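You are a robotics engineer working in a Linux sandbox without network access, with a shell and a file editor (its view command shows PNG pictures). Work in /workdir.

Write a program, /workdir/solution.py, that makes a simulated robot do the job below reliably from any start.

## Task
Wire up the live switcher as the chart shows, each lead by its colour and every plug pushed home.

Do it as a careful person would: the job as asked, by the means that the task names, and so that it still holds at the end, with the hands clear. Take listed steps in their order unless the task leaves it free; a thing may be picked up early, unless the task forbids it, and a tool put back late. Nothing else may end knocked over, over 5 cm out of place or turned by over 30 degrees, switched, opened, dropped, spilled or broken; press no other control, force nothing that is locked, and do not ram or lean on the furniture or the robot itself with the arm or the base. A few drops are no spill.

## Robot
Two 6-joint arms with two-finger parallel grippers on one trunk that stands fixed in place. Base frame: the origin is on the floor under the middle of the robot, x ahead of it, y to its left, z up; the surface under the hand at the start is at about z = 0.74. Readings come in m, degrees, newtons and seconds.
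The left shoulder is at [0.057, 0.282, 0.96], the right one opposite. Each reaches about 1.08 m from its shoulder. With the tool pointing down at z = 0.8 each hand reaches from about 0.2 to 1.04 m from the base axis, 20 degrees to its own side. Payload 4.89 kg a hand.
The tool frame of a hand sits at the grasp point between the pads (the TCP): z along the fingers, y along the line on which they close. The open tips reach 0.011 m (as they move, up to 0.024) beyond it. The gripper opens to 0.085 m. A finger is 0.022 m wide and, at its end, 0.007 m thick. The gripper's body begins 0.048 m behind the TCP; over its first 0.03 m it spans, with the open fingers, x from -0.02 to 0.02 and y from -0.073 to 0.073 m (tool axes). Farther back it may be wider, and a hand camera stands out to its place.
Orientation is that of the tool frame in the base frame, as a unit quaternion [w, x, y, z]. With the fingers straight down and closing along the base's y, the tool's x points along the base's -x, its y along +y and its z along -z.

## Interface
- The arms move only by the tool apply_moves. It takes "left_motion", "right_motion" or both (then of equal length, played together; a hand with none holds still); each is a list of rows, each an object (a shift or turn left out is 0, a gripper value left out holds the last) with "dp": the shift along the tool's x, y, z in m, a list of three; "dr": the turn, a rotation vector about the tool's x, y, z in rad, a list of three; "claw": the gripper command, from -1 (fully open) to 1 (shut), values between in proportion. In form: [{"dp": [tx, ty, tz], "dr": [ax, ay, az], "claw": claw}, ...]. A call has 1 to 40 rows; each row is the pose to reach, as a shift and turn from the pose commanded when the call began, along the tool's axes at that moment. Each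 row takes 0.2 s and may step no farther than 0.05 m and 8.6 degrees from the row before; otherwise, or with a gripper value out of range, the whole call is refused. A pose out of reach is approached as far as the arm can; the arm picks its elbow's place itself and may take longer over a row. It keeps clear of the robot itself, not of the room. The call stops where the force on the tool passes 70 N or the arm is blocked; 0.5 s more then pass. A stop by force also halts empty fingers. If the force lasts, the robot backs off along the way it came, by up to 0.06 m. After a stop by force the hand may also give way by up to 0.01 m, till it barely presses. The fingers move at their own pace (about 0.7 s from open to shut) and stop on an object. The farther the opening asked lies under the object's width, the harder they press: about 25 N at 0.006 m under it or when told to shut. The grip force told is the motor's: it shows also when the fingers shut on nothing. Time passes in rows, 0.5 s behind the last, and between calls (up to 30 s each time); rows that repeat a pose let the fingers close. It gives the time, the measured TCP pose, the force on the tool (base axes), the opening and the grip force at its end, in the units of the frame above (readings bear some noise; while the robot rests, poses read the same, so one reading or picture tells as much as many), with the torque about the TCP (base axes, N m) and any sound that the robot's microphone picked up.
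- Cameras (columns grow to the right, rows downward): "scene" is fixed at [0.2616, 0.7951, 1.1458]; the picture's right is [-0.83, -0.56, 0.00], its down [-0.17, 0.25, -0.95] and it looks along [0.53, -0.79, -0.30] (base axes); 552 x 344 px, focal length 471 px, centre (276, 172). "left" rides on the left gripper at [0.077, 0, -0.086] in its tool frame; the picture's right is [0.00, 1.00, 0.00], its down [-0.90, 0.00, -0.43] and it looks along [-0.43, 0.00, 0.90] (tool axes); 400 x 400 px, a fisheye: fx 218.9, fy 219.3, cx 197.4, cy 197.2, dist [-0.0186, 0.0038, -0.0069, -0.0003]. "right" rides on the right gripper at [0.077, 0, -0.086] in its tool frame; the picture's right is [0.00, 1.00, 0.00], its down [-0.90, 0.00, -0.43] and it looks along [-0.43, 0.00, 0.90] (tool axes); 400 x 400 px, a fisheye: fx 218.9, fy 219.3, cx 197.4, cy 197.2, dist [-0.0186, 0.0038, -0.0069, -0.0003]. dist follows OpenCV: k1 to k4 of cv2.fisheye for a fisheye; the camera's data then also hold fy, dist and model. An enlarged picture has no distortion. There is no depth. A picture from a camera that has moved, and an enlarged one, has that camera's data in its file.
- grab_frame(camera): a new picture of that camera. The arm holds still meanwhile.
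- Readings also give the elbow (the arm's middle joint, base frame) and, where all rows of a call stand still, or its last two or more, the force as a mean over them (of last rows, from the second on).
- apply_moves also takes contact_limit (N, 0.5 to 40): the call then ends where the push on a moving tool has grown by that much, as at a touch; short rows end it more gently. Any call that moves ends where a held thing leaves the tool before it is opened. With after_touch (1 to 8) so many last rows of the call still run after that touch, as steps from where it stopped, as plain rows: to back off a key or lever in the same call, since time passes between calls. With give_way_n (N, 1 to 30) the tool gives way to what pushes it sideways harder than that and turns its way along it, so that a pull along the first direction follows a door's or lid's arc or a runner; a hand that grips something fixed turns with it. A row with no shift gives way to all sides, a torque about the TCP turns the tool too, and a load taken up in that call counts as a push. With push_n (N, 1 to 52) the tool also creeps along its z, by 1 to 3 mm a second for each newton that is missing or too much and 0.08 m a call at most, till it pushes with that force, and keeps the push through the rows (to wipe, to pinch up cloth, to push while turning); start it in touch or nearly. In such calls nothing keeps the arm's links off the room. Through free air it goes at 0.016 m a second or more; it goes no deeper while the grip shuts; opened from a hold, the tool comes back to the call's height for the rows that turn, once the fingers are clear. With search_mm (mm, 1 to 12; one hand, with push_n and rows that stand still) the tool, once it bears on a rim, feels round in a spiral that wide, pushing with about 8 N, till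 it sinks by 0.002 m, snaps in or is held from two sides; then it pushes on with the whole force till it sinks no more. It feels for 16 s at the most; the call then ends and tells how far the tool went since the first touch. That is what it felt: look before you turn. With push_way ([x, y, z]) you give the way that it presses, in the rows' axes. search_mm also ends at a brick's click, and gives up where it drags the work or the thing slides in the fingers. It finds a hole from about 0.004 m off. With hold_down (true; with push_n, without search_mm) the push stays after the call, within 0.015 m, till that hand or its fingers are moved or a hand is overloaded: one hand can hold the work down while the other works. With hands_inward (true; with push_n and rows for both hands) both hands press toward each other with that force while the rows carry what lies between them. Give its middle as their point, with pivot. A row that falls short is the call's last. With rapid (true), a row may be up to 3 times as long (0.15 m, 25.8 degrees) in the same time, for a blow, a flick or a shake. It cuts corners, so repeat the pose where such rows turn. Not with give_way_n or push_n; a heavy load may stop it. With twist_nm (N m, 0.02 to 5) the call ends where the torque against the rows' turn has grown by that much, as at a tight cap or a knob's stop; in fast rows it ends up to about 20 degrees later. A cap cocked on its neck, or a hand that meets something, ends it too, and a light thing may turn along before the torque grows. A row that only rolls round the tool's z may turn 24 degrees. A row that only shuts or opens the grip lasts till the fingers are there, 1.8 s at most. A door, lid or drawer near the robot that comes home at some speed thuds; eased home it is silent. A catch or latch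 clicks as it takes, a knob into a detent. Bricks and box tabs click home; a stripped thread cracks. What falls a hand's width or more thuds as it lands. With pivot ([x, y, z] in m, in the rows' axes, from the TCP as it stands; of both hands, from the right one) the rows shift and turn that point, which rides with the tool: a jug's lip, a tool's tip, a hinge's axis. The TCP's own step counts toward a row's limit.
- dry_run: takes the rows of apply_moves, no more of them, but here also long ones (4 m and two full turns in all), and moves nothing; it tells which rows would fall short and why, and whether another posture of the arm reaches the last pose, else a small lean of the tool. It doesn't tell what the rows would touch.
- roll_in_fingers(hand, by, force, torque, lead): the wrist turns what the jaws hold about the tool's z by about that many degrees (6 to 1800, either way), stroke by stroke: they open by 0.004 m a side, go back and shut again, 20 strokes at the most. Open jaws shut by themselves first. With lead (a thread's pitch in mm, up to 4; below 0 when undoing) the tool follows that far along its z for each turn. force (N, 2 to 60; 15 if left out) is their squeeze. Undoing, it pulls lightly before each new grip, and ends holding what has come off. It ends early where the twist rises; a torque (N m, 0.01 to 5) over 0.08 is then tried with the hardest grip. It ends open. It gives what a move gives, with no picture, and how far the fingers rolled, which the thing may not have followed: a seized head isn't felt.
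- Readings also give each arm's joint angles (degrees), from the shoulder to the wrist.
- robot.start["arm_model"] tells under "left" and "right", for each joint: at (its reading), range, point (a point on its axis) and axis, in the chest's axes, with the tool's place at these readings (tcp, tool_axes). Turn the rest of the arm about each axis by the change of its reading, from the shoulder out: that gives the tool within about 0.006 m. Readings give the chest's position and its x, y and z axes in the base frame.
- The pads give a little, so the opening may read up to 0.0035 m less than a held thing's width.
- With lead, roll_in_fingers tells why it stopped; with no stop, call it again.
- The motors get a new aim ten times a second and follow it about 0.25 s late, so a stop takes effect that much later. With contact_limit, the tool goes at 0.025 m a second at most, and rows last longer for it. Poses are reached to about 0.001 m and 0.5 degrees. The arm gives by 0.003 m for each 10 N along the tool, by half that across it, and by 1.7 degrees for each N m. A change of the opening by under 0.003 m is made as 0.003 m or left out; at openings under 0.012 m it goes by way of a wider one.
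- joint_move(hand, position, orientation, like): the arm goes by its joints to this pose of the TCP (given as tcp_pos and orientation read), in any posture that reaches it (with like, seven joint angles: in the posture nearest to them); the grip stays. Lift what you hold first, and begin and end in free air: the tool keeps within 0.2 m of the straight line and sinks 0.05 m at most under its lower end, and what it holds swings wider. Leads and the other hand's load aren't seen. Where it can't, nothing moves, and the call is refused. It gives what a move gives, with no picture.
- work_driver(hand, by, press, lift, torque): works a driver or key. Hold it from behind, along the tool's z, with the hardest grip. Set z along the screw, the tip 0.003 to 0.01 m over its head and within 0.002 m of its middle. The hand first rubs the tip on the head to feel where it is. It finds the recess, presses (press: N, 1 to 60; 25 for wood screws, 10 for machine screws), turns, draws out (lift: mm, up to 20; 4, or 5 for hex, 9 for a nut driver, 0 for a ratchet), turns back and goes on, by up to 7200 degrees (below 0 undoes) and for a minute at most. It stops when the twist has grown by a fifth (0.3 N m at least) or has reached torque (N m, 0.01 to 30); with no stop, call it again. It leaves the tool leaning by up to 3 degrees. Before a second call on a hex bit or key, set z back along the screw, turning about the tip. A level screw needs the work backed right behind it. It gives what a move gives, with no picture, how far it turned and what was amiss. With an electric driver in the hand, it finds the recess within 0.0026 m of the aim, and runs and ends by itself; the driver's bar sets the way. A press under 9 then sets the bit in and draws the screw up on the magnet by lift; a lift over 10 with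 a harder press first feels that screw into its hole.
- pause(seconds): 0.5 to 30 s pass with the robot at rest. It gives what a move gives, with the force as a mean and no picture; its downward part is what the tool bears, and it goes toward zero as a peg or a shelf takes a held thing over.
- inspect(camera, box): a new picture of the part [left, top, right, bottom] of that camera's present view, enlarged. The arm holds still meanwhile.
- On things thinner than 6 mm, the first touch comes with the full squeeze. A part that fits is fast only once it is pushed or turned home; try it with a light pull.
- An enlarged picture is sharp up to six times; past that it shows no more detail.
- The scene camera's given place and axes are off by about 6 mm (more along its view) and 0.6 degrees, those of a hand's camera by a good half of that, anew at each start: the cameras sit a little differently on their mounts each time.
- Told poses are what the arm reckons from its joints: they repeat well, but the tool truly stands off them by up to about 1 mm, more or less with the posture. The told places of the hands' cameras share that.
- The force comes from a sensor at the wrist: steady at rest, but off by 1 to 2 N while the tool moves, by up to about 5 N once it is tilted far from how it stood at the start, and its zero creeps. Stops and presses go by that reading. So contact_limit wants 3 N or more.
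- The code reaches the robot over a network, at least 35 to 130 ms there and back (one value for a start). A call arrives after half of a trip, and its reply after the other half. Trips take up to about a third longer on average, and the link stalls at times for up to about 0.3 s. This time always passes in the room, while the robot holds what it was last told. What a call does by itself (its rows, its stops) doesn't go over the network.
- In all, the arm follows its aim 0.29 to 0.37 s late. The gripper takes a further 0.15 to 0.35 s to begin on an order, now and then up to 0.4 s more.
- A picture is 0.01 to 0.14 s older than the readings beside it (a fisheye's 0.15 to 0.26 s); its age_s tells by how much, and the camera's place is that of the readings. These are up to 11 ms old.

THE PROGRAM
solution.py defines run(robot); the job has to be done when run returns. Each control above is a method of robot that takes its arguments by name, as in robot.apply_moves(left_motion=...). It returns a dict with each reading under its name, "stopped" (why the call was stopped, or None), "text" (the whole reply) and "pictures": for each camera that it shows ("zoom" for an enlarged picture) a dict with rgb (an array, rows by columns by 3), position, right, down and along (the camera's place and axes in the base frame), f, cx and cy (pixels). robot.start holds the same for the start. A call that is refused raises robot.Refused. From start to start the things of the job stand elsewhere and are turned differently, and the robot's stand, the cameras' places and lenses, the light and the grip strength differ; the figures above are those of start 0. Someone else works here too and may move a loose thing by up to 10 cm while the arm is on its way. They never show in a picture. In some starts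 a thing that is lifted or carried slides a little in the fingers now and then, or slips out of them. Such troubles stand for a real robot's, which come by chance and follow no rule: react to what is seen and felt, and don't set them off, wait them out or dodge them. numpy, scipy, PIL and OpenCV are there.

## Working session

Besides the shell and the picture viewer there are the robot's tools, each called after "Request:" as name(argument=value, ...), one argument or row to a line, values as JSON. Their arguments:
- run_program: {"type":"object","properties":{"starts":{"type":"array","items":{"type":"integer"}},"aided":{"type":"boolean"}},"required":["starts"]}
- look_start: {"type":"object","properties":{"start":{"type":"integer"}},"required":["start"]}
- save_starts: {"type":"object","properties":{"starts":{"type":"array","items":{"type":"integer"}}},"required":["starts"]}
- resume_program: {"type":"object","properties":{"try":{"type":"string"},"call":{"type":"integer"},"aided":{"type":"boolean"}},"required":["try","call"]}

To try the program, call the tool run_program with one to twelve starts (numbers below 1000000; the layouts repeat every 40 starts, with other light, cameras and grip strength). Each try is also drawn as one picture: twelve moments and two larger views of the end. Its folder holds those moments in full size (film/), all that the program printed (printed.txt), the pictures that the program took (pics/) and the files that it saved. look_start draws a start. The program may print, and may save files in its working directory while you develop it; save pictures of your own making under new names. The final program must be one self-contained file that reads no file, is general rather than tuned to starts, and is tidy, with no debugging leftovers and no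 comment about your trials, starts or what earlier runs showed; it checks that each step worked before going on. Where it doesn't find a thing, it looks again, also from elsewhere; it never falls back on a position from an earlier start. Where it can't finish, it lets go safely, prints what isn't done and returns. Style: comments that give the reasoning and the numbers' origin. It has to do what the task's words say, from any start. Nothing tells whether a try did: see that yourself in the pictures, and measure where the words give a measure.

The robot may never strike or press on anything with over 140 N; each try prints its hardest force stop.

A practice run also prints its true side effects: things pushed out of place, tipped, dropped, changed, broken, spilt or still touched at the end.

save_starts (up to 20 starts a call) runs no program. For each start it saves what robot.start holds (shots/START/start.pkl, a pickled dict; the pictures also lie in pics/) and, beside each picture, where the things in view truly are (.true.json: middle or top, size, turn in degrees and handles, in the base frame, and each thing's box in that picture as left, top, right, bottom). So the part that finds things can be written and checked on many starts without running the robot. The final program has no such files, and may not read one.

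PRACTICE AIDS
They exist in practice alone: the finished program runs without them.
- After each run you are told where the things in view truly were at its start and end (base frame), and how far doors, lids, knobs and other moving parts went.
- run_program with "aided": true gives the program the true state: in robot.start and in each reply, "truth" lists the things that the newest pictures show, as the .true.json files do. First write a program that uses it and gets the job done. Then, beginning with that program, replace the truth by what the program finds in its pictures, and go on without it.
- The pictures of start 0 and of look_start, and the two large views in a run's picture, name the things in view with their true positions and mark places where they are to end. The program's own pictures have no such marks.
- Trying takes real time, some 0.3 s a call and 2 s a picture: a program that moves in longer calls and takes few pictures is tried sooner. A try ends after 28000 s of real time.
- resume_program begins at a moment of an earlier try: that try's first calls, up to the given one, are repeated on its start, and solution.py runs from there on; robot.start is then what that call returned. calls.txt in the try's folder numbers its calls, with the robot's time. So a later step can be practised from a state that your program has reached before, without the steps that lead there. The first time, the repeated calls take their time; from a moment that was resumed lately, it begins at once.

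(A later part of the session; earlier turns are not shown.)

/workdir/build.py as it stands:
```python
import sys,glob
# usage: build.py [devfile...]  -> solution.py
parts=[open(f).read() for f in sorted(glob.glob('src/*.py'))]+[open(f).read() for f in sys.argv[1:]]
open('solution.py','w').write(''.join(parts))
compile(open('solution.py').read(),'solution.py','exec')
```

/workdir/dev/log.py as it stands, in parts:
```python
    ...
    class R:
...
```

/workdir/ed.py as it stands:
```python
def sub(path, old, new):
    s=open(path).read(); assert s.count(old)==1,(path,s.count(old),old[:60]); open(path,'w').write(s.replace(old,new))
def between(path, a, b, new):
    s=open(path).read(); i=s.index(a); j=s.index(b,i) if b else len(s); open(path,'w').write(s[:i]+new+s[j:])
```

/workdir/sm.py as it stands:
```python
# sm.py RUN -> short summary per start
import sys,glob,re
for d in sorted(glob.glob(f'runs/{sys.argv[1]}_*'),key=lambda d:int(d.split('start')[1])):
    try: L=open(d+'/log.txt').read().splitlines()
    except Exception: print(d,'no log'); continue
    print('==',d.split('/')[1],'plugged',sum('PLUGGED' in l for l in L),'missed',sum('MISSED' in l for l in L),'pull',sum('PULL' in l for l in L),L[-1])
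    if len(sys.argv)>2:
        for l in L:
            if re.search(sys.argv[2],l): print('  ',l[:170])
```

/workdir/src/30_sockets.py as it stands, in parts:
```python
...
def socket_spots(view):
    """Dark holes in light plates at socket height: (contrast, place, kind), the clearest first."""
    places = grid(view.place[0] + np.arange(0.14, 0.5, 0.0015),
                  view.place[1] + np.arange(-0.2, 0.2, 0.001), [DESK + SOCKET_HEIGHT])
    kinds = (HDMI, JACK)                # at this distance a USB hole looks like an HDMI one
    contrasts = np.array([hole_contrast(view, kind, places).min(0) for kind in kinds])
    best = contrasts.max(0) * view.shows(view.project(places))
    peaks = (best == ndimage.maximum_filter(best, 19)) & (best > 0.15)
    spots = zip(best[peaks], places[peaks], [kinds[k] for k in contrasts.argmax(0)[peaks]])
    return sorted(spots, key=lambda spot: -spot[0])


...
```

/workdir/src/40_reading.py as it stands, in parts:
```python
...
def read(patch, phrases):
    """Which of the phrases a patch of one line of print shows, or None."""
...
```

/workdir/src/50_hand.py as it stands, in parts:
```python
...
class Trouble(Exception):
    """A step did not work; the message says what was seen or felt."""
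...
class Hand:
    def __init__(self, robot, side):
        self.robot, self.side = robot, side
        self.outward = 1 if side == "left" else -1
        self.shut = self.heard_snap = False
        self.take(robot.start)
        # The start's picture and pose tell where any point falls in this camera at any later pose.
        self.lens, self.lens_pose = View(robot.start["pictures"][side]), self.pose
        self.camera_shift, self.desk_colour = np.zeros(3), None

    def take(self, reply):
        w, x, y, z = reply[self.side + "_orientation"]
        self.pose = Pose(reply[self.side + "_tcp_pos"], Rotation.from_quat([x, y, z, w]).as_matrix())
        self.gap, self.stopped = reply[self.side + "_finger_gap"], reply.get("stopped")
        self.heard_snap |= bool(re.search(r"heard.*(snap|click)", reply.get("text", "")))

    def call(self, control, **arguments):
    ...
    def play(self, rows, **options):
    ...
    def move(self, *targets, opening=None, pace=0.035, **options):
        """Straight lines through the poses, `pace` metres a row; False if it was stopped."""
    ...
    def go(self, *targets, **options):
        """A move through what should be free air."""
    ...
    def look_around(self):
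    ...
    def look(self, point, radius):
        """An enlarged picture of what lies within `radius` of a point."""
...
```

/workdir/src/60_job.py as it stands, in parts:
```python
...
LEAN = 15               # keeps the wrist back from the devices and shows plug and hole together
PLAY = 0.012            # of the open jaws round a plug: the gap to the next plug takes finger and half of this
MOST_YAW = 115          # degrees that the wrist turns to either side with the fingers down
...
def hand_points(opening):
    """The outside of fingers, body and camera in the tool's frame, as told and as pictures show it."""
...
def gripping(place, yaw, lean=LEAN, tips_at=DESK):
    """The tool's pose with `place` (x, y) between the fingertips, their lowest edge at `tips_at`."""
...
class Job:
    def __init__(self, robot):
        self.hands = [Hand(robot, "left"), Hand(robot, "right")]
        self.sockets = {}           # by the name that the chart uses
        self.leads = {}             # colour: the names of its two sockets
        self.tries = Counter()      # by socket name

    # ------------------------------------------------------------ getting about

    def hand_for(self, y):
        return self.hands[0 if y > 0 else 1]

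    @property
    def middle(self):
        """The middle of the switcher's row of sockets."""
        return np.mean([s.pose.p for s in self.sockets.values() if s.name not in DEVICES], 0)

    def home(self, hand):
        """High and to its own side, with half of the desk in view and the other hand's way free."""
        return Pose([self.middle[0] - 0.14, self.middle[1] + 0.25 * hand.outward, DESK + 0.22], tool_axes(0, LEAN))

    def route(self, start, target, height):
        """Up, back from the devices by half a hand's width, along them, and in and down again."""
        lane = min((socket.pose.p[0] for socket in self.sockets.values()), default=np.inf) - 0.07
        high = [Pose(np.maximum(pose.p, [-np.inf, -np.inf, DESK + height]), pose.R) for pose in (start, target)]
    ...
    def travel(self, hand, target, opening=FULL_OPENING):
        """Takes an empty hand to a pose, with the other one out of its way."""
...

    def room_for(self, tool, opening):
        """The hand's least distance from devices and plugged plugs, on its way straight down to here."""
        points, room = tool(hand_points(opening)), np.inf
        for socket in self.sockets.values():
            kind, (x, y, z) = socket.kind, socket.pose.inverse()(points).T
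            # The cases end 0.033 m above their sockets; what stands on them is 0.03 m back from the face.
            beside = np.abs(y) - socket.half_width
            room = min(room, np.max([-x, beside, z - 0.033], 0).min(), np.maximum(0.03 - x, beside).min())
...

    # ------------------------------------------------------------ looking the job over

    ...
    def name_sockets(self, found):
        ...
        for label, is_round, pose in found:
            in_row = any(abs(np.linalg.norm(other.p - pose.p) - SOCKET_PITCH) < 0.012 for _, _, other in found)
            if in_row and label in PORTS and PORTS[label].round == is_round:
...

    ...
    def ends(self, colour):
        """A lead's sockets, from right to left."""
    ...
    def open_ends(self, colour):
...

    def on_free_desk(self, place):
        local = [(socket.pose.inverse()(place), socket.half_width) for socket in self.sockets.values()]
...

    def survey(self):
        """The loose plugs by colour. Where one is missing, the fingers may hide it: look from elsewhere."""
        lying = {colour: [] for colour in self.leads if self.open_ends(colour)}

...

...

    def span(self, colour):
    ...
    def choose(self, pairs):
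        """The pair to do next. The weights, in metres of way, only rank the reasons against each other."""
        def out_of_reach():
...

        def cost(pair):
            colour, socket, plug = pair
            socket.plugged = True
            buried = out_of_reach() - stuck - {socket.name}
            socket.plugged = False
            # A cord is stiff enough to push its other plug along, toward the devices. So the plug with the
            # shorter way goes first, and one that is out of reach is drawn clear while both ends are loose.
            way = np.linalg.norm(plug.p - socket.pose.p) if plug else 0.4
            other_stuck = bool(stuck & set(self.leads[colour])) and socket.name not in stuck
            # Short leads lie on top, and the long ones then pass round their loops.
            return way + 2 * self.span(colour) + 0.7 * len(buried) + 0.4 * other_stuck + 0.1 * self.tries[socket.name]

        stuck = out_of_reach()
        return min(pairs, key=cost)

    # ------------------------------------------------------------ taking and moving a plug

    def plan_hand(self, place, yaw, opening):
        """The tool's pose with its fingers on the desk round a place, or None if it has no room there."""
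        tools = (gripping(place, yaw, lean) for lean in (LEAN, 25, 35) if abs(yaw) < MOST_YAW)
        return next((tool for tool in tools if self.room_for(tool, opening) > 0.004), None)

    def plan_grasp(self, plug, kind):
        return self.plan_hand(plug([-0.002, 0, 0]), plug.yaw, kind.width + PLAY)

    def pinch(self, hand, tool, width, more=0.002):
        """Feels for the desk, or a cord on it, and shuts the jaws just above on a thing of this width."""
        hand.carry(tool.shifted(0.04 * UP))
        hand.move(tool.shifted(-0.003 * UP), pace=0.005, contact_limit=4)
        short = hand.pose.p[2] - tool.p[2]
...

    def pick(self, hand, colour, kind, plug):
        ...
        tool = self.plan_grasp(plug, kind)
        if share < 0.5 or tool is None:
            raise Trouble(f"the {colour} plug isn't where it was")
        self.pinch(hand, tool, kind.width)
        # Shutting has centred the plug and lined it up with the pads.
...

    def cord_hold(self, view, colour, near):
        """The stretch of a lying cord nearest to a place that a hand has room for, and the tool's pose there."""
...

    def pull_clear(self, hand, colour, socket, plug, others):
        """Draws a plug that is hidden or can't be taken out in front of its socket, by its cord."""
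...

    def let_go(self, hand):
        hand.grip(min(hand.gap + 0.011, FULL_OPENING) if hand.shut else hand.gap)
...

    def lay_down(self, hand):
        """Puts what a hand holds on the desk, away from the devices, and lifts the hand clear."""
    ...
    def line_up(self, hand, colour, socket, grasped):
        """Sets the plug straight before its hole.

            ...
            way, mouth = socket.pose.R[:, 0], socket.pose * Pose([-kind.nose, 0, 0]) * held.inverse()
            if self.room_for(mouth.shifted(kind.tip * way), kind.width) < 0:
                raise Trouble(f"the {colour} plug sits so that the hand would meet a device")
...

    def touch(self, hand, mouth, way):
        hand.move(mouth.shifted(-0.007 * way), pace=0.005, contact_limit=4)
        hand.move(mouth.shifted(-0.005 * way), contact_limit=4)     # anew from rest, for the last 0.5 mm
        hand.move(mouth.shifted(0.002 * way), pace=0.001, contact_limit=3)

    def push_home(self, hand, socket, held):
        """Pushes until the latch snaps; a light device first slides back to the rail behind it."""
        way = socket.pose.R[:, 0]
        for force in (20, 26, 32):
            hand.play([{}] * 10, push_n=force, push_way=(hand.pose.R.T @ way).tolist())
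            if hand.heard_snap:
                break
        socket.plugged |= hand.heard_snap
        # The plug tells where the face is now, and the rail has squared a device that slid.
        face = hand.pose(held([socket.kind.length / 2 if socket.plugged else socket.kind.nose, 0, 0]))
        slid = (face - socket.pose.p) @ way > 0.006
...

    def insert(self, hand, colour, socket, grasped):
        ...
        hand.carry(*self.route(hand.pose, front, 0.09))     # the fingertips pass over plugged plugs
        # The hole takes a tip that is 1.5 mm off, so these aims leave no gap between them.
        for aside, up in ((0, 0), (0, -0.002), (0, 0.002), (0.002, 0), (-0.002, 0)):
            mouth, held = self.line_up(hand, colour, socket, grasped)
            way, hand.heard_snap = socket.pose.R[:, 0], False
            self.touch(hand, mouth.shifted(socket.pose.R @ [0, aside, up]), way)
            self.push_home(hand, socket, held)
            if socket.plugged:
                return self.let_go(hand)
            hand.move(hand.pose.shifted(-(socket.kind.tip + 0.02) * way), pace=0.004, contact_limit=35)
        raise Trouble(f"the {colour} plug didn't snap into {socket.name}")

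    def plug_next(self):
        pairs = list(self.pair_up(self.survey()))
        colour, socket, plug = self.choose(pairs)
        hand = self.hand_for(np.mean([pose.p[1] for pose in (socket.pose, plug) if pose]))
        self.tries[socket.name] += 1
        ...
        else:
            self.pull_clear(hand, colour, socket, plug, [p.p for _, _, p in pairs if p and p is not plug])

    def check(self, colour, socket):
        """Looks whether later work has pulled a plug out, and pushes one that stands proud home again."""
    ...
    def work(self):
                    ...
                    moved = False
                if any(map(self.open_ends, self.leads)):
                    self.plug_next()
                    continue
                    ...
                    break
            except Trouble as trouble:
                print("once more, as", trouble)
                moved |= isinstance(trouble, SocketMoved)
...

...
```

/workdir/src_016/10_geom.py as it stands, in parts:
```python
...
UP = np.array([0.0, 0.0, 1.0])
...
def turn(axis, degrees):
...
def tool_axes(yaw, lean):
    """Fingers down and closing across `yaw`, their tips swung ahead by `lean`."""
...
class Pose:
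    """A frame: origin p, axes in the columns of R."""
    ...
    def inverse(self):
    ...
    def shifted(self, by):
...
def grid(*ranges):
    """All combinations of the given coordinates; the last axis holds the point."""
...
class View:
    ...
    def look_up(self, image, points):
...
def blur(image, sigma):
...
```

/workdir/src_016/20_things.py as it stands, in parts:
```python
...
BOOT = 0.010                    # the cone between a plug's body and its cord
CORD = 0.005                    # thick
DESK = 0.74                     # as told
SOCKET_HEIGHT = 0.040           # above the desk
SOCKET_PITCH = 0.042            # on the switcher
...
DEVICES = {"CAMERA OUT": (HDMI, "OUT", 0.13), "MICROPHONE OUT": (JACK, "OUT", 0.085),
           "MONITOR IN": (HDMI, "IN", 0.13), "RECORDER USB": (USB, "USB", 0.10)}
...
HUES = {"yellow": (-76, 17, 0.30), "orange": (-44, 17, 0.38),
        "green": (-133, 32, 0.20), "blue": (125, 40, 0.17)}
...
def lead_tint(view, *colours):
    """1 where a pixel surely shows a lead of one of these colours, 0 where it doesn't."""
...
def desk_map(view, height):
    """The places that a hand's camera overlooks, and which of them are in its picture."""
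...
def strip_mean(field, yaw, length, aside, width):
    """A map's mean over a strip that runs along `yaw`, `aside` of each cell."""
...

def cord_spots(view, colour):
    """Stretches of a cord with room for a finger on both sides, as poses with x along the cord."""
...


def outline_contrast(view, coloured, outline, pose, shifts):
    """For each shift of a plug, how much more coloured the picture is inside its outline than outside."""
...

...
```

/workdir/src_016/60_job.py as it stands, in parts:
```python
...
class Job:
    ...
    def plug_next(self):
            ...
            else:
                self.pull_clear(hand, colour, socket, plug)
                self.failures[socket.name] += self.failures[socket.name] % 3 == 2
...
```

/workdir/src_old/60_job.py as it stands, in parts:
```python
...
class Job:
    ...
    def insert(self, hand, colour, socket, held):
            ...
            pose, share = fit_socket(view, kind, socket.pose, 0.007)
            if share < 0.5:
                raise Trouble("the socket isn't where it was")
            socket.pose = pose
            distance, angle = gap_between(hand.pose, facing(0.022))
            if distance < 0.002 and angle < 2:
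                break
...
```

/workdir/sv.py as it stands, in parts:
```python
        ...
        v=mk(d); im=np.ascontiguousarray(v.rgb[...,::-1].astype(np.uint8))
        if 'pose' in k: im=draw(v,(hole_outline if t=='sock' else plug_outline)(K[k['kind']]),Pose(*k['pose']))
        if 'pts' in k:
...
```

```bash
cd /workdir && python3 - <<'E'
from ed import *
p='src/30_sockets.py'
sub(p,'''view.place[1] + np.arange(-0.2, 0.2, 0.001), [DESK + SOCKET_HEIGHT])''','''view.place[1] + np.arange(-0.15, 0.15, 0.001), [DESK + SOCKET_HEIGHT])''')

p='src/20_things.py'
between(p,'def cord_spots','def outline_contrast','''def other_leads(view, colour):
    return lead_tint(view, *set(HUES) - {colour})


def cord_spots(view, colour):
    """Stretches of a cord with nothing else between or under the fingers, as poses with x along the cord."""
    places, shown = desk_map(view, CORD / 2)
    cord = np.where(shown, view.look_up(lead_tint(view, colour), places), 0)
    others = np.where(shown, view.look_up(other_leads(view, colour), places), 1)
    yaws = np.arange(-90, 90, 10)
    scores = np.array([strip_mean(cord, yaw, 0.026, 0, 0.004) - 8 * strip_mean(others, yaw, 0.03, 0, 0.034)
                       - 2 * np.maximum(*(strip_mean(cord, yaw, 0.026, side * 0.012, 0.011) for side in (-1, 1)))
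                       for yaw in yaws])
    score = blur(scores.max(0), 0.8)
    peaks = (score == ndimage.maximum_filter(score, 5)) & (score > 0.5)
    return [Pose(place, turn("z", yaw)) for place, yaw in zip(places[peaks], yaws[scores.argmax(0)[peaks]])]


''')

p='src/50_hand.py'
sub(p,'''        self.shut = self.heard_snap = False
''','''        self.shut, self.heard = False, set()
''')
sub(p,'''        self.heard_snap |= bool(re.search(r"heard.*(snap|click)", reply.get("text", "")))
''','''        for sounds in re.findall(r"heard:(.*)", reply.get("text", "")):
            self.heard.update(re.findall(r"\\w+", sounds))
''')

p='src/60_job.py'
sub(p,'''        self.tries = Counter() ''','''        self.loose = []             # (pose, kind) of the plugs on the desk, as last seen
        self.tries = Counter() ''')
between(p,'    def room_for','    # ------------------------------------------------------------ looking','''    def obstacles(self):
        """Boxes that reach down to the desk: (pose, from x, to x, half width, top)."""
        for socket in self.sockets.values():
            # The cases end 0.033 m above their sockets; what stands on them keeps back from their edges.
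            yield socket.pose, 0, 1, socket.half_width, 0.033
            if socket.name in DEVICES:
                yield socket.pose, 0.03, 1, socket.half_width - 0.02, 1
            if socket.plugged:      # the plug, and its cord for as far as that stands out stiffly
                yield socket.pose, -socket.kind.length - BOOT, 0, socket.kind.width / 2, socket.kind.height / 2
                yield socket.pose, -socket.kind.length - 0.045, 0, 0, CORD / 2

    def room_for(self, tool, opening, also=()):
        """The hand's least distance from the obstacles, on its way straight down to here."""
        points, room = tool(hand_points(opening)), np.inf
        for pose, front, back, half_width, top in [*self.obstacles(), *also]:
            x, y, z = pose.inverse()(points).T
            room = min(room, np.max([front - x, x - back, np.abs(y) - half_width, z - top], 0).min())
        return room

''')
sub(p,'''any(abs(np.linalg.norm(other.p - pose.p) - SOCKET_PITCH) < 0.012 for _, _, other in found)''','''any(0 < np.linalg.norm(other.p - pose.p) < 1.5 * SOCKET_PITCH for _, _, other in found)''')
between(p,'        def cost(pair):','        stuck = out_of_reach()','''        def cost(pair):
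            colour, socket, plug = pair
            socket.plugged = True
            buried = out_of_reach() - stuck - {socket.name}
            socket.plugged = False
            other_stuck = bool(stuck & set(self.leads[colour])) and socket.name not in stuck
            return ((np.linalg.norm(plug.p - socket.pose.p) if plug else 0.4)
                    + 2 * self.span(colour)             # long leads then pass round the short ones' loops
                    + 0.7 * len(buried)                 # plugs that would end up under this one
                    # A stiff cord pushes its other plug along, which does harm in the crowd at the switcher.
                    + 1.0 * (socket.name in DEVICES)
                    + 1.8 * other_stuck                 # drawing a plug clear is easier with both ends loose
                    + 0.15 * self.tries[socket.name])

''')
between(p,'    def plan_hand','    def pinch','''    def plan_hand(self, place, yaw, opening):
        """The tool's pose with its fingers on the desk round a place, or None if it has no room there."""
        # Loose plugs are known exactly and give way, so they need no margin.
        neighbours = [(plug, 0.005 - kind.length / 2, kind.length / 2 - 0.005, kind.width / 2 - 0.005, 0)
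                      for plug, kind in self.loose if np.linalg.norm((plug.p - place)[:2]) > 0.01]
        tools = (gripping(place, yaw, lean) for lean in (LEAN, 25, 35) if abs(yaw) < MOST_YAW)
        return next((tool for tool in tools if self.room_for(tool, opening, neighbours) > 0.004), None)

    def plan_grasp(self, plug, kind):
        return self.plan_hand(plug([-0.002, 0, 0]), plug.yaw, kind.width + PLAY)

''')
sub(p,'''        if share < 0.5 or tool is None:
            raise Trouble(f"the {colour} plug isn't where it was")
''','''        if share < 0.5:
            raise Trouble(f"the {colour} plug isn't where it was")
        if tool is None:
            raise Trouble(f"there is no room for the fingers round the {colour} plug")
''')
between(p,'    def pull_clear','    def let_go','''    def free_place(self, view, colour, socket):
        """A place on the desk before a socket with room for the hand and the least of other leads round it."""
        others = other_leads(view, colour)
        patch = grid(np.arange(-0.03, 0.03, 0.001), np.arange(-0.025, 0.025, 0.001), [0.0])

        def cost(offset):
            place = socket.pose(offset + [-0.085, 0, socket.kind.height / 2 - SOCKET_HEIGHT])
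            cramped = not self.plan_grasp(Pose(place), socket.kind)
            return cramped + view.look_up(others, place + patch).mean() + 0.7 * np.linalg.norm(offset), place

        offsets = grid([0, -0.02, -0.04, -0.06], np.arange(-0.045, 0.05, 0.015), [0.0]).reshape(-1, 3)
        return min(map(cost, offsets), key=lambda option: option[0])[1]

    def pull_clear(self, hand, colour, socket, plug):
        """Brings a plug that is hidden or can't be taken to a free place, by its cord."""
        near = plug([-socket.kind.length / 2 - BOOT - 0.013, 0, 0]) if plug else socket.pose.p
        self.loose = [(other, kind) for other, kind in self.loose if other is not plug]
        self.travel(hand, Pose([self.middle[0] - 0.14, near[1], DESK + 0.22], tool_axes(0, LEAN)))
        view = hand.look_around()
        place, (spot, tool) = self.free_place(view, colour, socket), self.cord_hold(view, colour, near)
        self.travel(hand, tool.shifted(0.085 * UP), 0.02)
        spot, tool = self.cord_hold(hand.look(spot.p, 0.06), colour, near)
        hand.go(tool.shifted(0.085 * UP))
        self.pinch(hand, tool, CORD, 0.004)         # the boot may be between the pads
        # An unseen plug is taken to lie under something, a little farther along the cord.
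        plug = Pose(plug.p, turn("z", plug.yaw)) if plug else spot * Pose([0.05, 0, 0])
        # The cord keeps its bend, so the plug goes with the hand as if it were held: over the plugged
        # cords to its place, and turned toward the devices as far as the wrist goes.
        spin = np.clip(spot.yaw - plug.yaw, -MOST_YAW, MOST_YAW) - spot.yaw
        grasped = plug.inverse() * hand.pose
        path = [Pose(plug.p + share * (place - plug.p) + lift * UP, turn("z", plug.yaw + share**2 * spin)) * grasped
                for share, lift in ((0, 0.015), (0.15, 0.06), (0.5, 0.06), (0.8, 0.06), (1, 0.06), (1, 0.008))]
        hand.move(*path, pace=0.01, contact_limit=5)        # a cord that gets taut ends it early
        self.lay_down(hand)

''')
sub(p,'kind.width) < 0:','kind.width) < -0.004:')
between(p,'    def touch','    def push_home','''    def touch(self, hand, mouth, way):
        """Brings the tip against the face; gives how much farther than expected that is."""
        hand.move(mouth.shifted(-0.007 * way), pace=0.005, contact_limit=4)
        hand.move(mouth.shifted(-0.005 * way), contact_limit=4)     # anew from rest, for the last 0.5 mm
        hand.move(mouth.shifted(0.008 * way), pace=0.001, contact_limit=3)
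        return (hand.pose.p - mouth.p) @ way - 0.001                # the arm gives by that much till it stops

''')
sub(p,'''        way = socket.pose.R[:, 0]
        for force in (20, 26, 32):
            hand.play([{}] * 10, push_n=force, push_way=(hand.pose.R.T @ way).tolist())
            if hand.heard_snap:
                break
        socket.plugged |= hand.heard_snap
''','''        way = socket.pose.R[:, 0]
        hand.heard -= {"snap"}
        for force in (20, 26, 32):
            hand.play([{}] * 10, push_n=force, push_way=(hand.pose.R.T @ way).tolist())
            if "snap" in hand.heard:
                socket.plugged = True
                break
''')
print(open(p).read().count('heard_snap'))
E
grep -h "heard" runs/0[12]*/log.txt | sed 's/.*\[\(.heard[^]]*\)\].*/\1/' | sort | uniq -c; grep -h "heard" runs/020*/log.txt | grep -v push_n | cut -c1-200
```

```text
1
      2 'heard: pop'
    150 'heard: snap'
[330 t=543]   call {} [0.712, -0.0992, 0.8318] [-0.3, -0.1, 0.2] None ['heard: pop']
```

```bash
cd /workdir && python3 - <<'E'
from ed import *
p='src/60_job.py'
between(p,'        # The hole takes a tip','            self.push_home(hand, socket, held)\n            if socket.plugged','''        # The hole takes a tip that is 1.5 mm off, so these aims leave no gap between them.
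        for aside, up in ((0, 0), (0, -0.002), (0, 0.002), (0.002, 0), (-0.002, 0)):
            mouth, held = self.line_up(hand, colour, socket, grasped)
            way, aim = socket.pose.R[:, 0], mouth.shifted(socket.pose.R @ [0, aside, up])
            farther = self.touch(hand, aim, way)
            socket.pose = socket.pose.shifted(farther * way)
            # The hole is where the line of sight to it, which falls by about 1 in 2, meets the face as felt.
            if abs(farther) > 0.002:
                self.touch(hand, aim.shifted(farther * (way - 0.45 * UP)), way)
''')
sub(p,'''self.pull_clear(hand, colour, socket, plug, [p.p for _, _, p in pairs if p and p is not plug])''','''self.pull_clear(hand, colour, socket, plug)''')
sub(p,'''        colour, socket, plug = self.choose(pairs)
''','''        self.loose = [(plug, socket.kind) for _, socket, plug in pairs if plug]
        colour, socket, plug = self.choose(pairs)
''')
between(p,'                if any(map(self.open_ends, self.leads)):\n                    self.plug_next()','            except Trouble as trouble:\n                print("once','''                # A plug pops when it is pulled out.
                if self.unfinished and not any("pop" in hand.heard for hand in self.hands):
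                    self.plug_next()
                    continue
                for colour in self.leads:
                    for socket in self.ends(colour):
                        if socket.plugged:
                            self.check(colour, socket)
                for hand in self.hands:
                    hand.heard.clear()
                if not self.unfinished:
                    break
''')
sub(p,'''    def on_free_desk(''','''    @property
    def unfinished(self):
        return [colour for colour in self.leads if self.open_ends(colour)]

    def on_free_desk(''')
sub(p,'{colour: [] for colour in self.leads if self.open_ends(colour)}','{colour: [] for colour in self.unfinished}')
E
sed -i "s/(hole_outline if t=='sock' else plug_outline)/(hole_outline if t.startswith('sock') else plug_outline)/" sv.py
python3 build.py dev/log.py && python3 -c "import solution" && grep -n heard_snap solution.py
```

```text
(no output)
```

Request:
run_program(
  starts=[10,2,5,16,1,14],
  aided=true,
)

```text
start 10: the program ran to its end; ended at 554 s after 326 calls; force stops 0; side effects: none; picture: runs/021_start10/film.png
truly, at the start (base frame, m): yellow lead middle [0.684, 0.255, 0.744]; yellow plug middle [0.835, 0.426, 0.746], turned -100.0 degrees; yellow plug middle [0.764, 0.042, 0.746], turned -100.0 degrees; green lead middle [0.658, 0.192, 0.743]; green plug middle [0.716, 0.309, 0.747], turned -80.0 degrees; green plug middle [0.751, 0.102, 0.747], turned -80.0 degrees; blue lead middle [0.659, -0.275, 0.744]; blue plug middle [0.768, -0.083, 0.747], turned -92.0 degrees; blue plug middle [0.748, -0.472, 0.746], turned -92.0 degrees; orange lead middle [0.704, -0.113, 0.743]; orange plug middle [0.801, -0.036, 0.745], turned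 -109.0 degrees; orange plug middle [0.732, -0.234, 0.745], turned -109.0 degrees; recorder middle [0.885, -0.218, 0.775], turned -91.0 degrees; monitor middle [0.919, -0.37, 0.842], turned -90.0 degrees; remote camera middle [0.92, 0.315, 0.817], turned -90.0 degrees
truly, at the end (base frame, m): yellow lead middle [0.75, 0.316, 0.758]; yellow plug middle [0.862, 0.459, 0.746], turned -91.0 degrees; yellow plug middle [0.834, 0.314, 0.78], turned -90.0 degrees; green lead middle [0.747, 0.138, 0.767]; green plug middle [0.842, 0.185, 0.78], turned -94.0 degrees; green plug middle [0.845, 0.084, 0.78], turned -89.0 degrees; blue lead middle [0.707, -0.224, 0.758]; blue plug middle [0.834, -0.083, 0.78], turned -90.0 degrees; blue plug middle [0.833, -0.37, 0.78], turned -90.0 degrees; orange lead middle [0.733, -0.158, 0.769]; orange plug middle [0.834, -0.125, 0.78], turned -91.0 degrees; orange plug middle [0.802, -0.216, 0.78], turned -91.0 degrees; recorder middle [0.888, -0.218, 0.775], turned -91.0 degrees; desk microphone middle [0.918, 0.181, 0.872], turned -93.0 degrees; remote camera middle [0.92, 0.315, 0.817], turned -90.0 degrees; monitor middle [0.919, -0.37, 0.842], turned -90.0 degrees
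not done: the yellow plug at SWITCHER CAM 2

start 2: the program ran to its end; ended at 481 s after 292 calls; force stops 0; side effects: none; picture: runs/021_start2/film.png
truly, at the start (base frame, m): yellow lead middle [0.67, 0.136, 0.743]; yellow plug middle [0.804, 0.308, 0.746], turned -101.0 degrees; yellow plug middle [0.729, -0.074, 0.746], turned -101.0 degrees; green lead middle [0.743, 0.149, 0.743]; green plug middle [0.835, 0.241, 0.747], turned -99.0 degrees; green plug middle [0.803, 0.033, 0.747], turned -99.0 degrees; blue lead middle [0.669, -0.328, 0.743]; blue plug middle [0.778, -0.14, 0.746], turned -94.0 degrees; blue plug middle [0.755, -0.529, 0.746], turned -93.0 degrees; orange lead middle [0.703, -0.336, 0.743]; orange plug middle [0.772, -0.233, 0.745], turned -92.0 degrees; orange plug middle [0.766, -0.443, 0.745], turned -92.0 degrees; recorder middle [0.953, -0.317, 0.775], turned -91.0 degrees
truly, at the end (base frame, m): yellow lead middle [0.773, 0.036, 0.757]; yellow plug middle [0.884, 0.214, 0.78], turned -90.0 degrees; yellow plug middle [0.884, -0.141, 0.78], turned -90.0 degrees; green lead middle [0.786, 0.015, 0.772]; green plug middle [0.871, 0.068, 0.78], turned -87.0 degrees; green plug middle [0.895, -0.016, 0.78], turned -90.0 degrees; blue lead middle [0.757, -0.325, 0.758]; blue plug middle [0.884, -0.183, 0.78], turned -90.0 degrees; blue plug middle [0.884, -0.47, 0.78], turned -90.0 degrees; orange lead middle [0.793, -0.263, 0.769]; orange plug middle [0.884, -0.225, 0.78], turned -91.0 degrees; orange plug middle [0.873, -0.315, 0.78], turned -92.0 degrees; desk microphone middle [0.946, 0.072, 0.872], turned -87.0 degrees; recorder middle [0.959, -0.318, 0.775], turned -92.0 degrees; remote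 camera middle [0.97, 0.215, 0.817], turned -90.0 degrees; monitor middle [0.97, -0.47, 0.842], turned -90.0 degrees
done: every plug is home

start 5: the program ran to its end; ended at 682 s after 411 calls; force stops 0; side effects: none; picture: runs/021_start5/film.png
truly, at the start (base frame, m): yellow lead middle [0.681, 0.229, 0.743]; yellow plug middle [0.809, 0.4, 0.746], turned -101.0 degrees; yellow plug middle [0.761, 0.024, 0.746], turned -101.0 degrees; green lead middle [0.703, 0.26, 0.743]; green plug middle [0.799, 0.35, 0.747], turned -99.0 degrees; green plug middle [0.758, 0.143, 0.747], turned -100.0 degrees; blue lead middle [0.663, -0.241, 0.743]; blue plug middle [0.79, -0.062, 0.746], turned -100.0 degrees; blue plug middle [0.723, -0.447, 0.746], turned -98.0 degrees; orange lead middle [0.685, -0.242, 0.745]; orange plug middle [0.71, -0.121, 0.746], turned -71.0 degrees; orange plug middle [0.783, -0.322, 0.745], turned -74.0 degrees; monitor middle [0.919, -0.37, 0.842], turned -90.0 degrees; desk microphone middle [0.888, 0.173, 0.872], turned -88.0 degrees; remote camera middle [0.919, 0.307, 0.817], turned -88.0 degrees; recorder middle [0.913, -0.222, 0.775], turned -89.0 degrees
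truly, at the end (base frame, m): yellow lead middle [0.72, 0.129, 0.758]; yellow plug middle [0.833, 0.305, 0.78], turned -88.0 degrees; yellow plug middle [0.834, -0.041, 0.78], turned -90.0 degrees; green lead middle [0.747, 0.125, 0.768]; green plug middle [0.844, 0.172, 0.78], turned -89.0 degrees; green plug middle [0.845, 0.084, 0.78], turned -90.0 degrees; blue lead middle [0.707, -0.225, 0.757]; blue plug middle [0.834, -0.083, 0.78], turned -90.0 degrees; blue plug middle [0.834, -0.371, 0.78], turned -90.0 degrees; orange lead middle [0.747, -0.171, 0.767]; orange plug middle [0.834, -0.125, 0.78], turned -91.0 degrees; orange plug middle [0.831, -0.223, 0.78], turned -89.0 degrees; remote camera middle [0.919, 0.307, 0.817], turned -88.0 degrees; recorder middle [0.917, -0.222, 0.775], turned -89.0 degrees; desk microphone middle [0.92, 0.173, 0.872], turned -89.0 degrees; monitor middle [0.92, -0.37, 0.842], turned -90.0 degrees
once more, as there is no room for the fingers round the orange plug
once more, as there is no room for the fingers round the orange plug
once more, as the jaws shut to 0.0167 m instead of 0.0050 m
done: every plug is home

start 16: the program ran to its end; ended at 491 s after 289 calls; force stops 0; side effects: none; picture: runs/021_start16/film.png
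truly, at the start (base frame, m): yellow lead middle [0.694, 0.244, 0.744]; yellow plug middle [0.814, 0.427, 0.746], turned -97.0 degrees; yellow plug middle [0.766, 0.04, 0.746], turned -96.0 degrees; green lead middle [0.642, 0.218, 0.746]; green plug middle [0.71, 0.323, 0.748], turned -90.0 degrees; green plug middle [0.73, 0.127, 0.747], turned -81.0 degrees; blue lead middle [0.676, -0.221, 0.743]; blue plug middle [0.763, -0.022, 0.746], turned -87.0 degrees; blue plug middle [0.781, -0.412, 0.746], turned -88.0 degrees; orange lead middle [0.665, -0.236, 0.747]; orange plug middle [0.708, -0.132, 0.746], turned -86.0 degrees; orange plug middle [0.756, -0.298, 0.745], turned -58.0 degrees
truly, at the end (base frame, m): yellow lead middle [0.732, 0.146, 0.759]; yellow plug middle [0.833, 0.322, 0.78], turned -91.0 degrees; yellow plug middle [0.834, -0.041, 0.78], turned -90.0 degrees; green lead middle [0.75, 0.128, 0.761]; green plug middle [0.845, 0.179, 0.78], turned -90.0 degrees; green plug middle [0.845, 0.084, 0.78], turned -90.0 degrees; blue lead middle [0.707, -0.224, 0.758]; blue plug middle [0.834, -0.083, 0.78], turned -90.0 degrees; blue plug middle [0.834, -0.37, 0.78], turned -90.0 degrees; orange lead middle [0.739, -0.163, 0.768]; orange plug middle [0.834, -0.125, 0.78], turned -91.0 degrees; orange plug middle [0.814, -0.22, 0.78], turned -92.0 degrees; recorder middle [0.9, -0.223, 0.775], turned -92.0 degrees; desk microphone middle [0.92, 0.179, 0.872], turned -90.0 degrees; remote camera middle [0.919, 0.321, 0.817], turned -91.0 degrees; monitor middle [0.92, -0.37, 0.842], turned -90.0 degrees
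done: every plug is home

start 1: the program ran to its end; ended at 485 s after 302 calls; force stops 0; side effects: none; picture: runs/021_start1/film.png
truly, at the start (base frame, m): yellow lead middle [0.646, 0.283, 0.743]; yellow plug middle [0.733, 0.483, 0.746], turned -87.0 degrees; yellow plug middle [0.756, 0.094, 0.746], turned -87.0 degrees; green lead middle [0.678, 0.297, 0.743]; green plug middle [0.773, 0.386, 0.747], turned -101.0 degrees; green plug middle [0.734, 0.18, 0.747], turned -101.0 degrees; blue lead middle [0.671, -0.179, 0.743]; blue plug middle [0.791, 0.004, 0.746], turned -97.0 degrees; blue plug middle [0.745, -0.384, 0.746], turned -97.0 degrees; orange lead middle [0.723, -0.18, 0.743]; orange plug middle [0.773, -0.067, 0.745], turned -82.0 degrees; orange plug middle [0.804, -0.275, 0.745], turned -82.0 degrees; remote camera middle [0.92, 0.411, 0.817], turned -90.0 degrees; desk microphone middle [0.902, 0.286, 0.872], turned -92.0 degrees; monitor middle [0.919, -0.27, 0.842], turned -90.0 degrees
truly, at the end (base frame, m): yellow lead middle [0.723, 0.234, 0.758]; yellow plug middle [0.835, 0.411, 0.78], turned -90.0 degrees; yellow plug middle [0.834, 0.058, 0.78], turned -90.0 degrees; green lead middle [0.743, 0.234, 0.77]; green plug middle [0.834, 0.288, 0.78], turned -92.0 degrees; green plug middle [0.845, 0.184, 0.78], turned -90.0 degrees; blue lead middle [0.707, -0.125, 0.758]; blue plug middle [0.834, 0.016, 0.78], turned -90.0 degrees; blue plug middle [0.834, -0.27, 0.78], turned -90.0 degrees; orange lead middle [0.748, -0.073, 0.769]; orange plug middle [0.834, -0.025, 0.78], turned -91.0 degrees; orange plug middle [0.834, -0.125, 0.78], turned -90.0 degrees; desk microphone middle [0.91, 0.285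, 0.872], turned -92.0 degrees; remote camera middle [0.921, 0.411, 0.817], turned -90.0 degrees; recorder middle [0.92, -0.125, 0.775], turned -90.0 degrees; monitor middle [0.92, -0.27, 0.842], turned -90.0 degrees
done: every plug is home

start 14: the program ran to its end; ended at 480 s after 277 calls; force stops 0; side effects: none; picture: runs/021_start14/film.png
truly, at the start (base frame, m): yellow lead middle [0.718, 0.156, 0.743]; yellow plug middle [0.849, 0.33, 0.746], turned -100.0 degrees; yellow plug middle [0.78, -0.054, 0.746], turned -100.0 degrees; green lead middle [0.743, 0.099, 0.743]; green plug middle [0.798, 0.217, 0.747], turned -79.0 degrees; green plug middle [0.837, 0.01, 0.747], turned -79.0 degrees; blue lead middle [0.696, -0.308, 0.743]; blue plug middle [0.779, -0.106, 0.746], turned -86.0 degrees; blue plug middle [0.808, -0.495, 0.746], turned -86.0 degrees; orange lead middle [0.75, -0.287, 0.743]; orange plug middle [0.808, -0.178, 0.745], turned -86.0 degrees; orange plug middle [0.823, -0.388, 0.745], turned -86.0 degrees; monitor middle [0.956, -0.431, 0.842], turned -91.0 degrees; recorder middle [0.967, -0.273, 0.775], turned -89.0 degrees
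truly, at the end (base frame, m): yellow lead middle [0.773, 0.086, 0.757]; yellow plug middle [0.884, 0.265, 0.78], turned -90.0 degrees; yellow plug middle [0.884, -0.091, 0.78], turned -90.0 degrees; green lead middle [0.781, 0.063, 0.769]; green plug middle [0.859, 0.122, 0.78], turned -86.0 degrees; green plug middle [0.895, 0.034, 0.78], turned -90.0 degrees; blue lead middle [0.752, -0.276, 0.758]; blue plug middle [0.884, -0.133, 0.78], turned -90.0 degrees; blue plug middle [0.871, -0.429, 0.78], turned -91.0 degrees; orange lead middle [0.798, -0.222, 0.768]; orange plug middle [0.884, -0.175, 0.78], turned -91.0 degrees; orange plug middle [0.884, -0.273, 0.78], turned -90.0 degrees; desk microphone middle [0.934, 0.127, 0.872], turned -86.0 degrees; monitor middle [0.957, -0.431, 0.842], turned -91.0 degrees; remote camera middle [0.97, 0.265, 0.817], turned -90.0 degrees; recorder middle [0.97, -0.273, 0.775], turned -90.0 degrees
done: every plug is home
```

```bash
cd /workdir; python3 sm.py 021 'PULL|TROUBLE|MISSED|stopped|pop'
```

```text
== 021_start1 plugged 8 missed 0 pull 0 [302 t=485] cpu 34
== 021_start2 plugged 8 missed 0 pull 0 [292 t=480] cpu 33
== 021_start5 plugged 9 missed 0 pull 1 [411 t=682] cpu 57
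   [103 t=133] TROUBLE there is no room for the fingers round the orange plug
   [124 t=159] TROUBLE there is no room for the fingers round the orange plug
   [142 t=177] PULL CLEAR
   [151 t=198] TROUBLE the jaws shut to 0.0167 m instead of 0.0050 m
== 021_start10 plugged 7 missed 0 pull 0 [326 t=554] cpu 37
== 021_start14 plugged 8 missed 0 pull 0 [277 t=480] cpu 32
== 021_start16 plugged 8 missed 0 pull 0 [289 t=491] cpu 31
```

```bash
cd /workdir && grep -E 'sockets' runs/021_start10/log.txt | cut -c1-330; grep -E 'CHOOSE|survey|PULL|TROUBLE|PLUGGED|check' runs/021_start5/log.txt | cut -c1-190 | head -48; python3 sv.py 021_start10 sock0
```

```text
[69 t=86] sockets sw CAM 1 0.845 0.002 -0; sw PHONES 0.845 0.043 -1; sw MIC 0.846 0.085 -1; MICROPHONE OUT 0.838 0.184 -4; CAMERA OUT 0.845 0.315 -0; sw OUT 0.852 -0.082 0; RECORDER USB 0.819 -0.217 -1; sw USB 0.853 -0.123 0; MONITOR IN 0.852 -0.369 0
[60 t=56] survey y 0.758 0.029 -15, 0.811 0.403 -11; o 0.707 -0.112 22, 0.783 -0.324 15; g 0.790 0.354 -10, 0.747 0.148 -11; b 0.785 -0.054 -11, 0.722 -0.449 -8
[60 t=56] CHOOSE green SWITCHER MIC (0.7472 0.1483 0.7463) y-10.7 p1.0 r-0.0
[80 t=103]   PLUGGED SWITCHER MIC (0.8557 0.0854 0.7800) [32.2  0.4  0.3] 1.6deg
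[101 t=128] survey y 0.756 0.034 -18, 0.811 0.403 -11; o 0.707 -0.111 22, 0.783 -0.324 15; g 0.769 0.308 16; b 0.785 -0.054 -11, 0.722 -0.448 -8
[101 t=128] CHOOSE orange SWITCHER USB (0.7068 -0.1111 0.7448) y21.6 p1.9 r4.7
[103 t=133] TROUBLE there is no room for the fingers round the orange plug
[121 t=153] survey y 0.758 0.029 -13, 0.811 0.403 -10; o 0.707 -0.112 22, 0.783 -0.324 15; g 0.768 0.308 16; b 0.785 -0.054 -11, 0.722 -0.449 -8
[121 t=153] CHOOSE orange SWITCHER USB (0.7070 -0.1119 0.7444) y21.9 p1.7 r4.5
[124 t=159] TROUBLE there is no room for the fingers round the orange plug
[142 t=177] survey y 0.752 0.039 -21, 0.811 0.403 -11; o 0.707 -0.111 22, 0.783 -0.325 15; g 0.769 0.308 16; b 0.785 -0.055 -11, 0.722 -0.449 -8
[142 t=177] CHOOSE orange SWITCHER USB (0.7071 -0.1114 0.7447) y21.5 p1.9 r4.6
[142 t=177] PULL CLEAR
[151 t=198] TROUBLE the jaws shut to 0.0167 m instead of 0.0050 m
[173 t=220] survey y 0.758 0.029 -15, 0.812 0.403 -10; o 0.707 -0.112 22, 0.783 -0.325 15; g 0.769 0.308 16; b 0.785 -0.055 -11, 0.722 -0.449 -8
[173 t=220] CHOOSE blue SWITCHER OUT (0.7852 -0.0545 0.7452) y-11.3 p1.7 r6.2
[188 t=256]   PLUGGED SWITCHER OUT (0.8513 -0.0841 0.7800) [9.5 0.4 0.8] 1.2deg
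[209 t=279] survey y 0.756 0.034 -17, 0.811 0.403 -11; o 0.783 -0.326 22, 0.733 -0.135 11; g 0.769 0.307 17; b 0.722 -0.449 -7
[209 t=279] CHOOSE orange SWITCHER USB (0.7328 -0.1350 0.7452) y11.0 p0.4 r-1.8
[223 t=315]   PLUGGED SWITCHER USB (0.8525 -0.1263 0.7800) [9.5 0.5 0.2] 0.8deg
[237 t=327] survey y 0.758 0.030 -15, 0.811 0.403 -11; o 0.786 -0.329 -2; g 0.769 0.308 17; b 0.722 -0.450 -7
[237 t=327] CHOOSE yellow SWITCHER CAM 2 (0.7583 0.0296 0.7451) y-14.6 p2.3 r-0.5
[253 t=370]   PLUGGED SWITCHER CAM 2 (0.8520 -0.0419 0.7800) [9.5 0.9 0.6] 0.7deg
[266 t=386] survey y 0.804 0.390 22; o 0.786 -0.329 -2; g 0.769 0.308 17; b 0.722 -0.450 -7
[266 t=386] CHOOSE orange RECORDER USB (0.7861 -0.3293 0.7445) y-1.7 p1.0 r-0.4
[282 t=427]   PLUGGED RECORDER USB (0.8477 -0.2237 0.7800) [13.5  0.4  0.6] 0.5deg
[299 t=448] survey y 0.804 0.390 22; g 0.769 0.308 17; b 0.722 -0.449 -7
[299 t=448] CHOOSE green MICROPHONE OUT (0.7687 0.3076 0.7464) y16.7 p-0.8 r0.1
[319 t=497]   PLUGGED MICROPHONE OUT (0.8543 0.1721 0.7800) [60.6  0.9 -0.9] 0.6deg
[335 t=517] survey y 0.805 0.390 22; b 0.722 -0.449 -6
[335 t=517] CHOOSE blue MONITOR IN (0.7221 -0.4490 0.7459) y-6.5 p-0.0 r1.6
[355 t=558]   PLUGGED MONITOR IN (0.8495 -0.3715 0.7800) [11.2  0.   0.1] 0.8deg
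[362 t=569] survey y 0.804 0.390 22
[362 t=569] CHOOSE yellow CAMERA OUT (0.8041 0.3897 0.7458) y21.6 p0.8 r0.8
[380 t=611]   PLUGGED CAMERA OUT (0.8502 0.3058 0.7800) [ 9.8 -0.1 -0.1] 1.1deg
[384 t=620]   check yellow 0.94 [-1.  -0.8  0.1]
[386 t=623]   check yellow 0.95 [ 0.1  0.7 -2.3]
[388 t=627]   check orange 0.96 [-0.3 -0.8  0.1]
[390 t=630]   check orange 0.97 [-2.  -0.3  0.9]
[393 t=638]   check green 0.94 [-4.1  0.2 -0.9]
[398 t=653]   PLUGGED SWITCHER MIC (0.8550 0.0858 0.7800) [  11.8 -220.5   -2.2] 1.5deg
[402 t=661]   check green 0.97 [-3.6  1.1 -1.2]
[405 t=665]   check blue 0.98 [ 0.5 -0.7  0.9]
[409 t=673]   check blue 0.94 [-0.3 -0.5  0.3]
15
```

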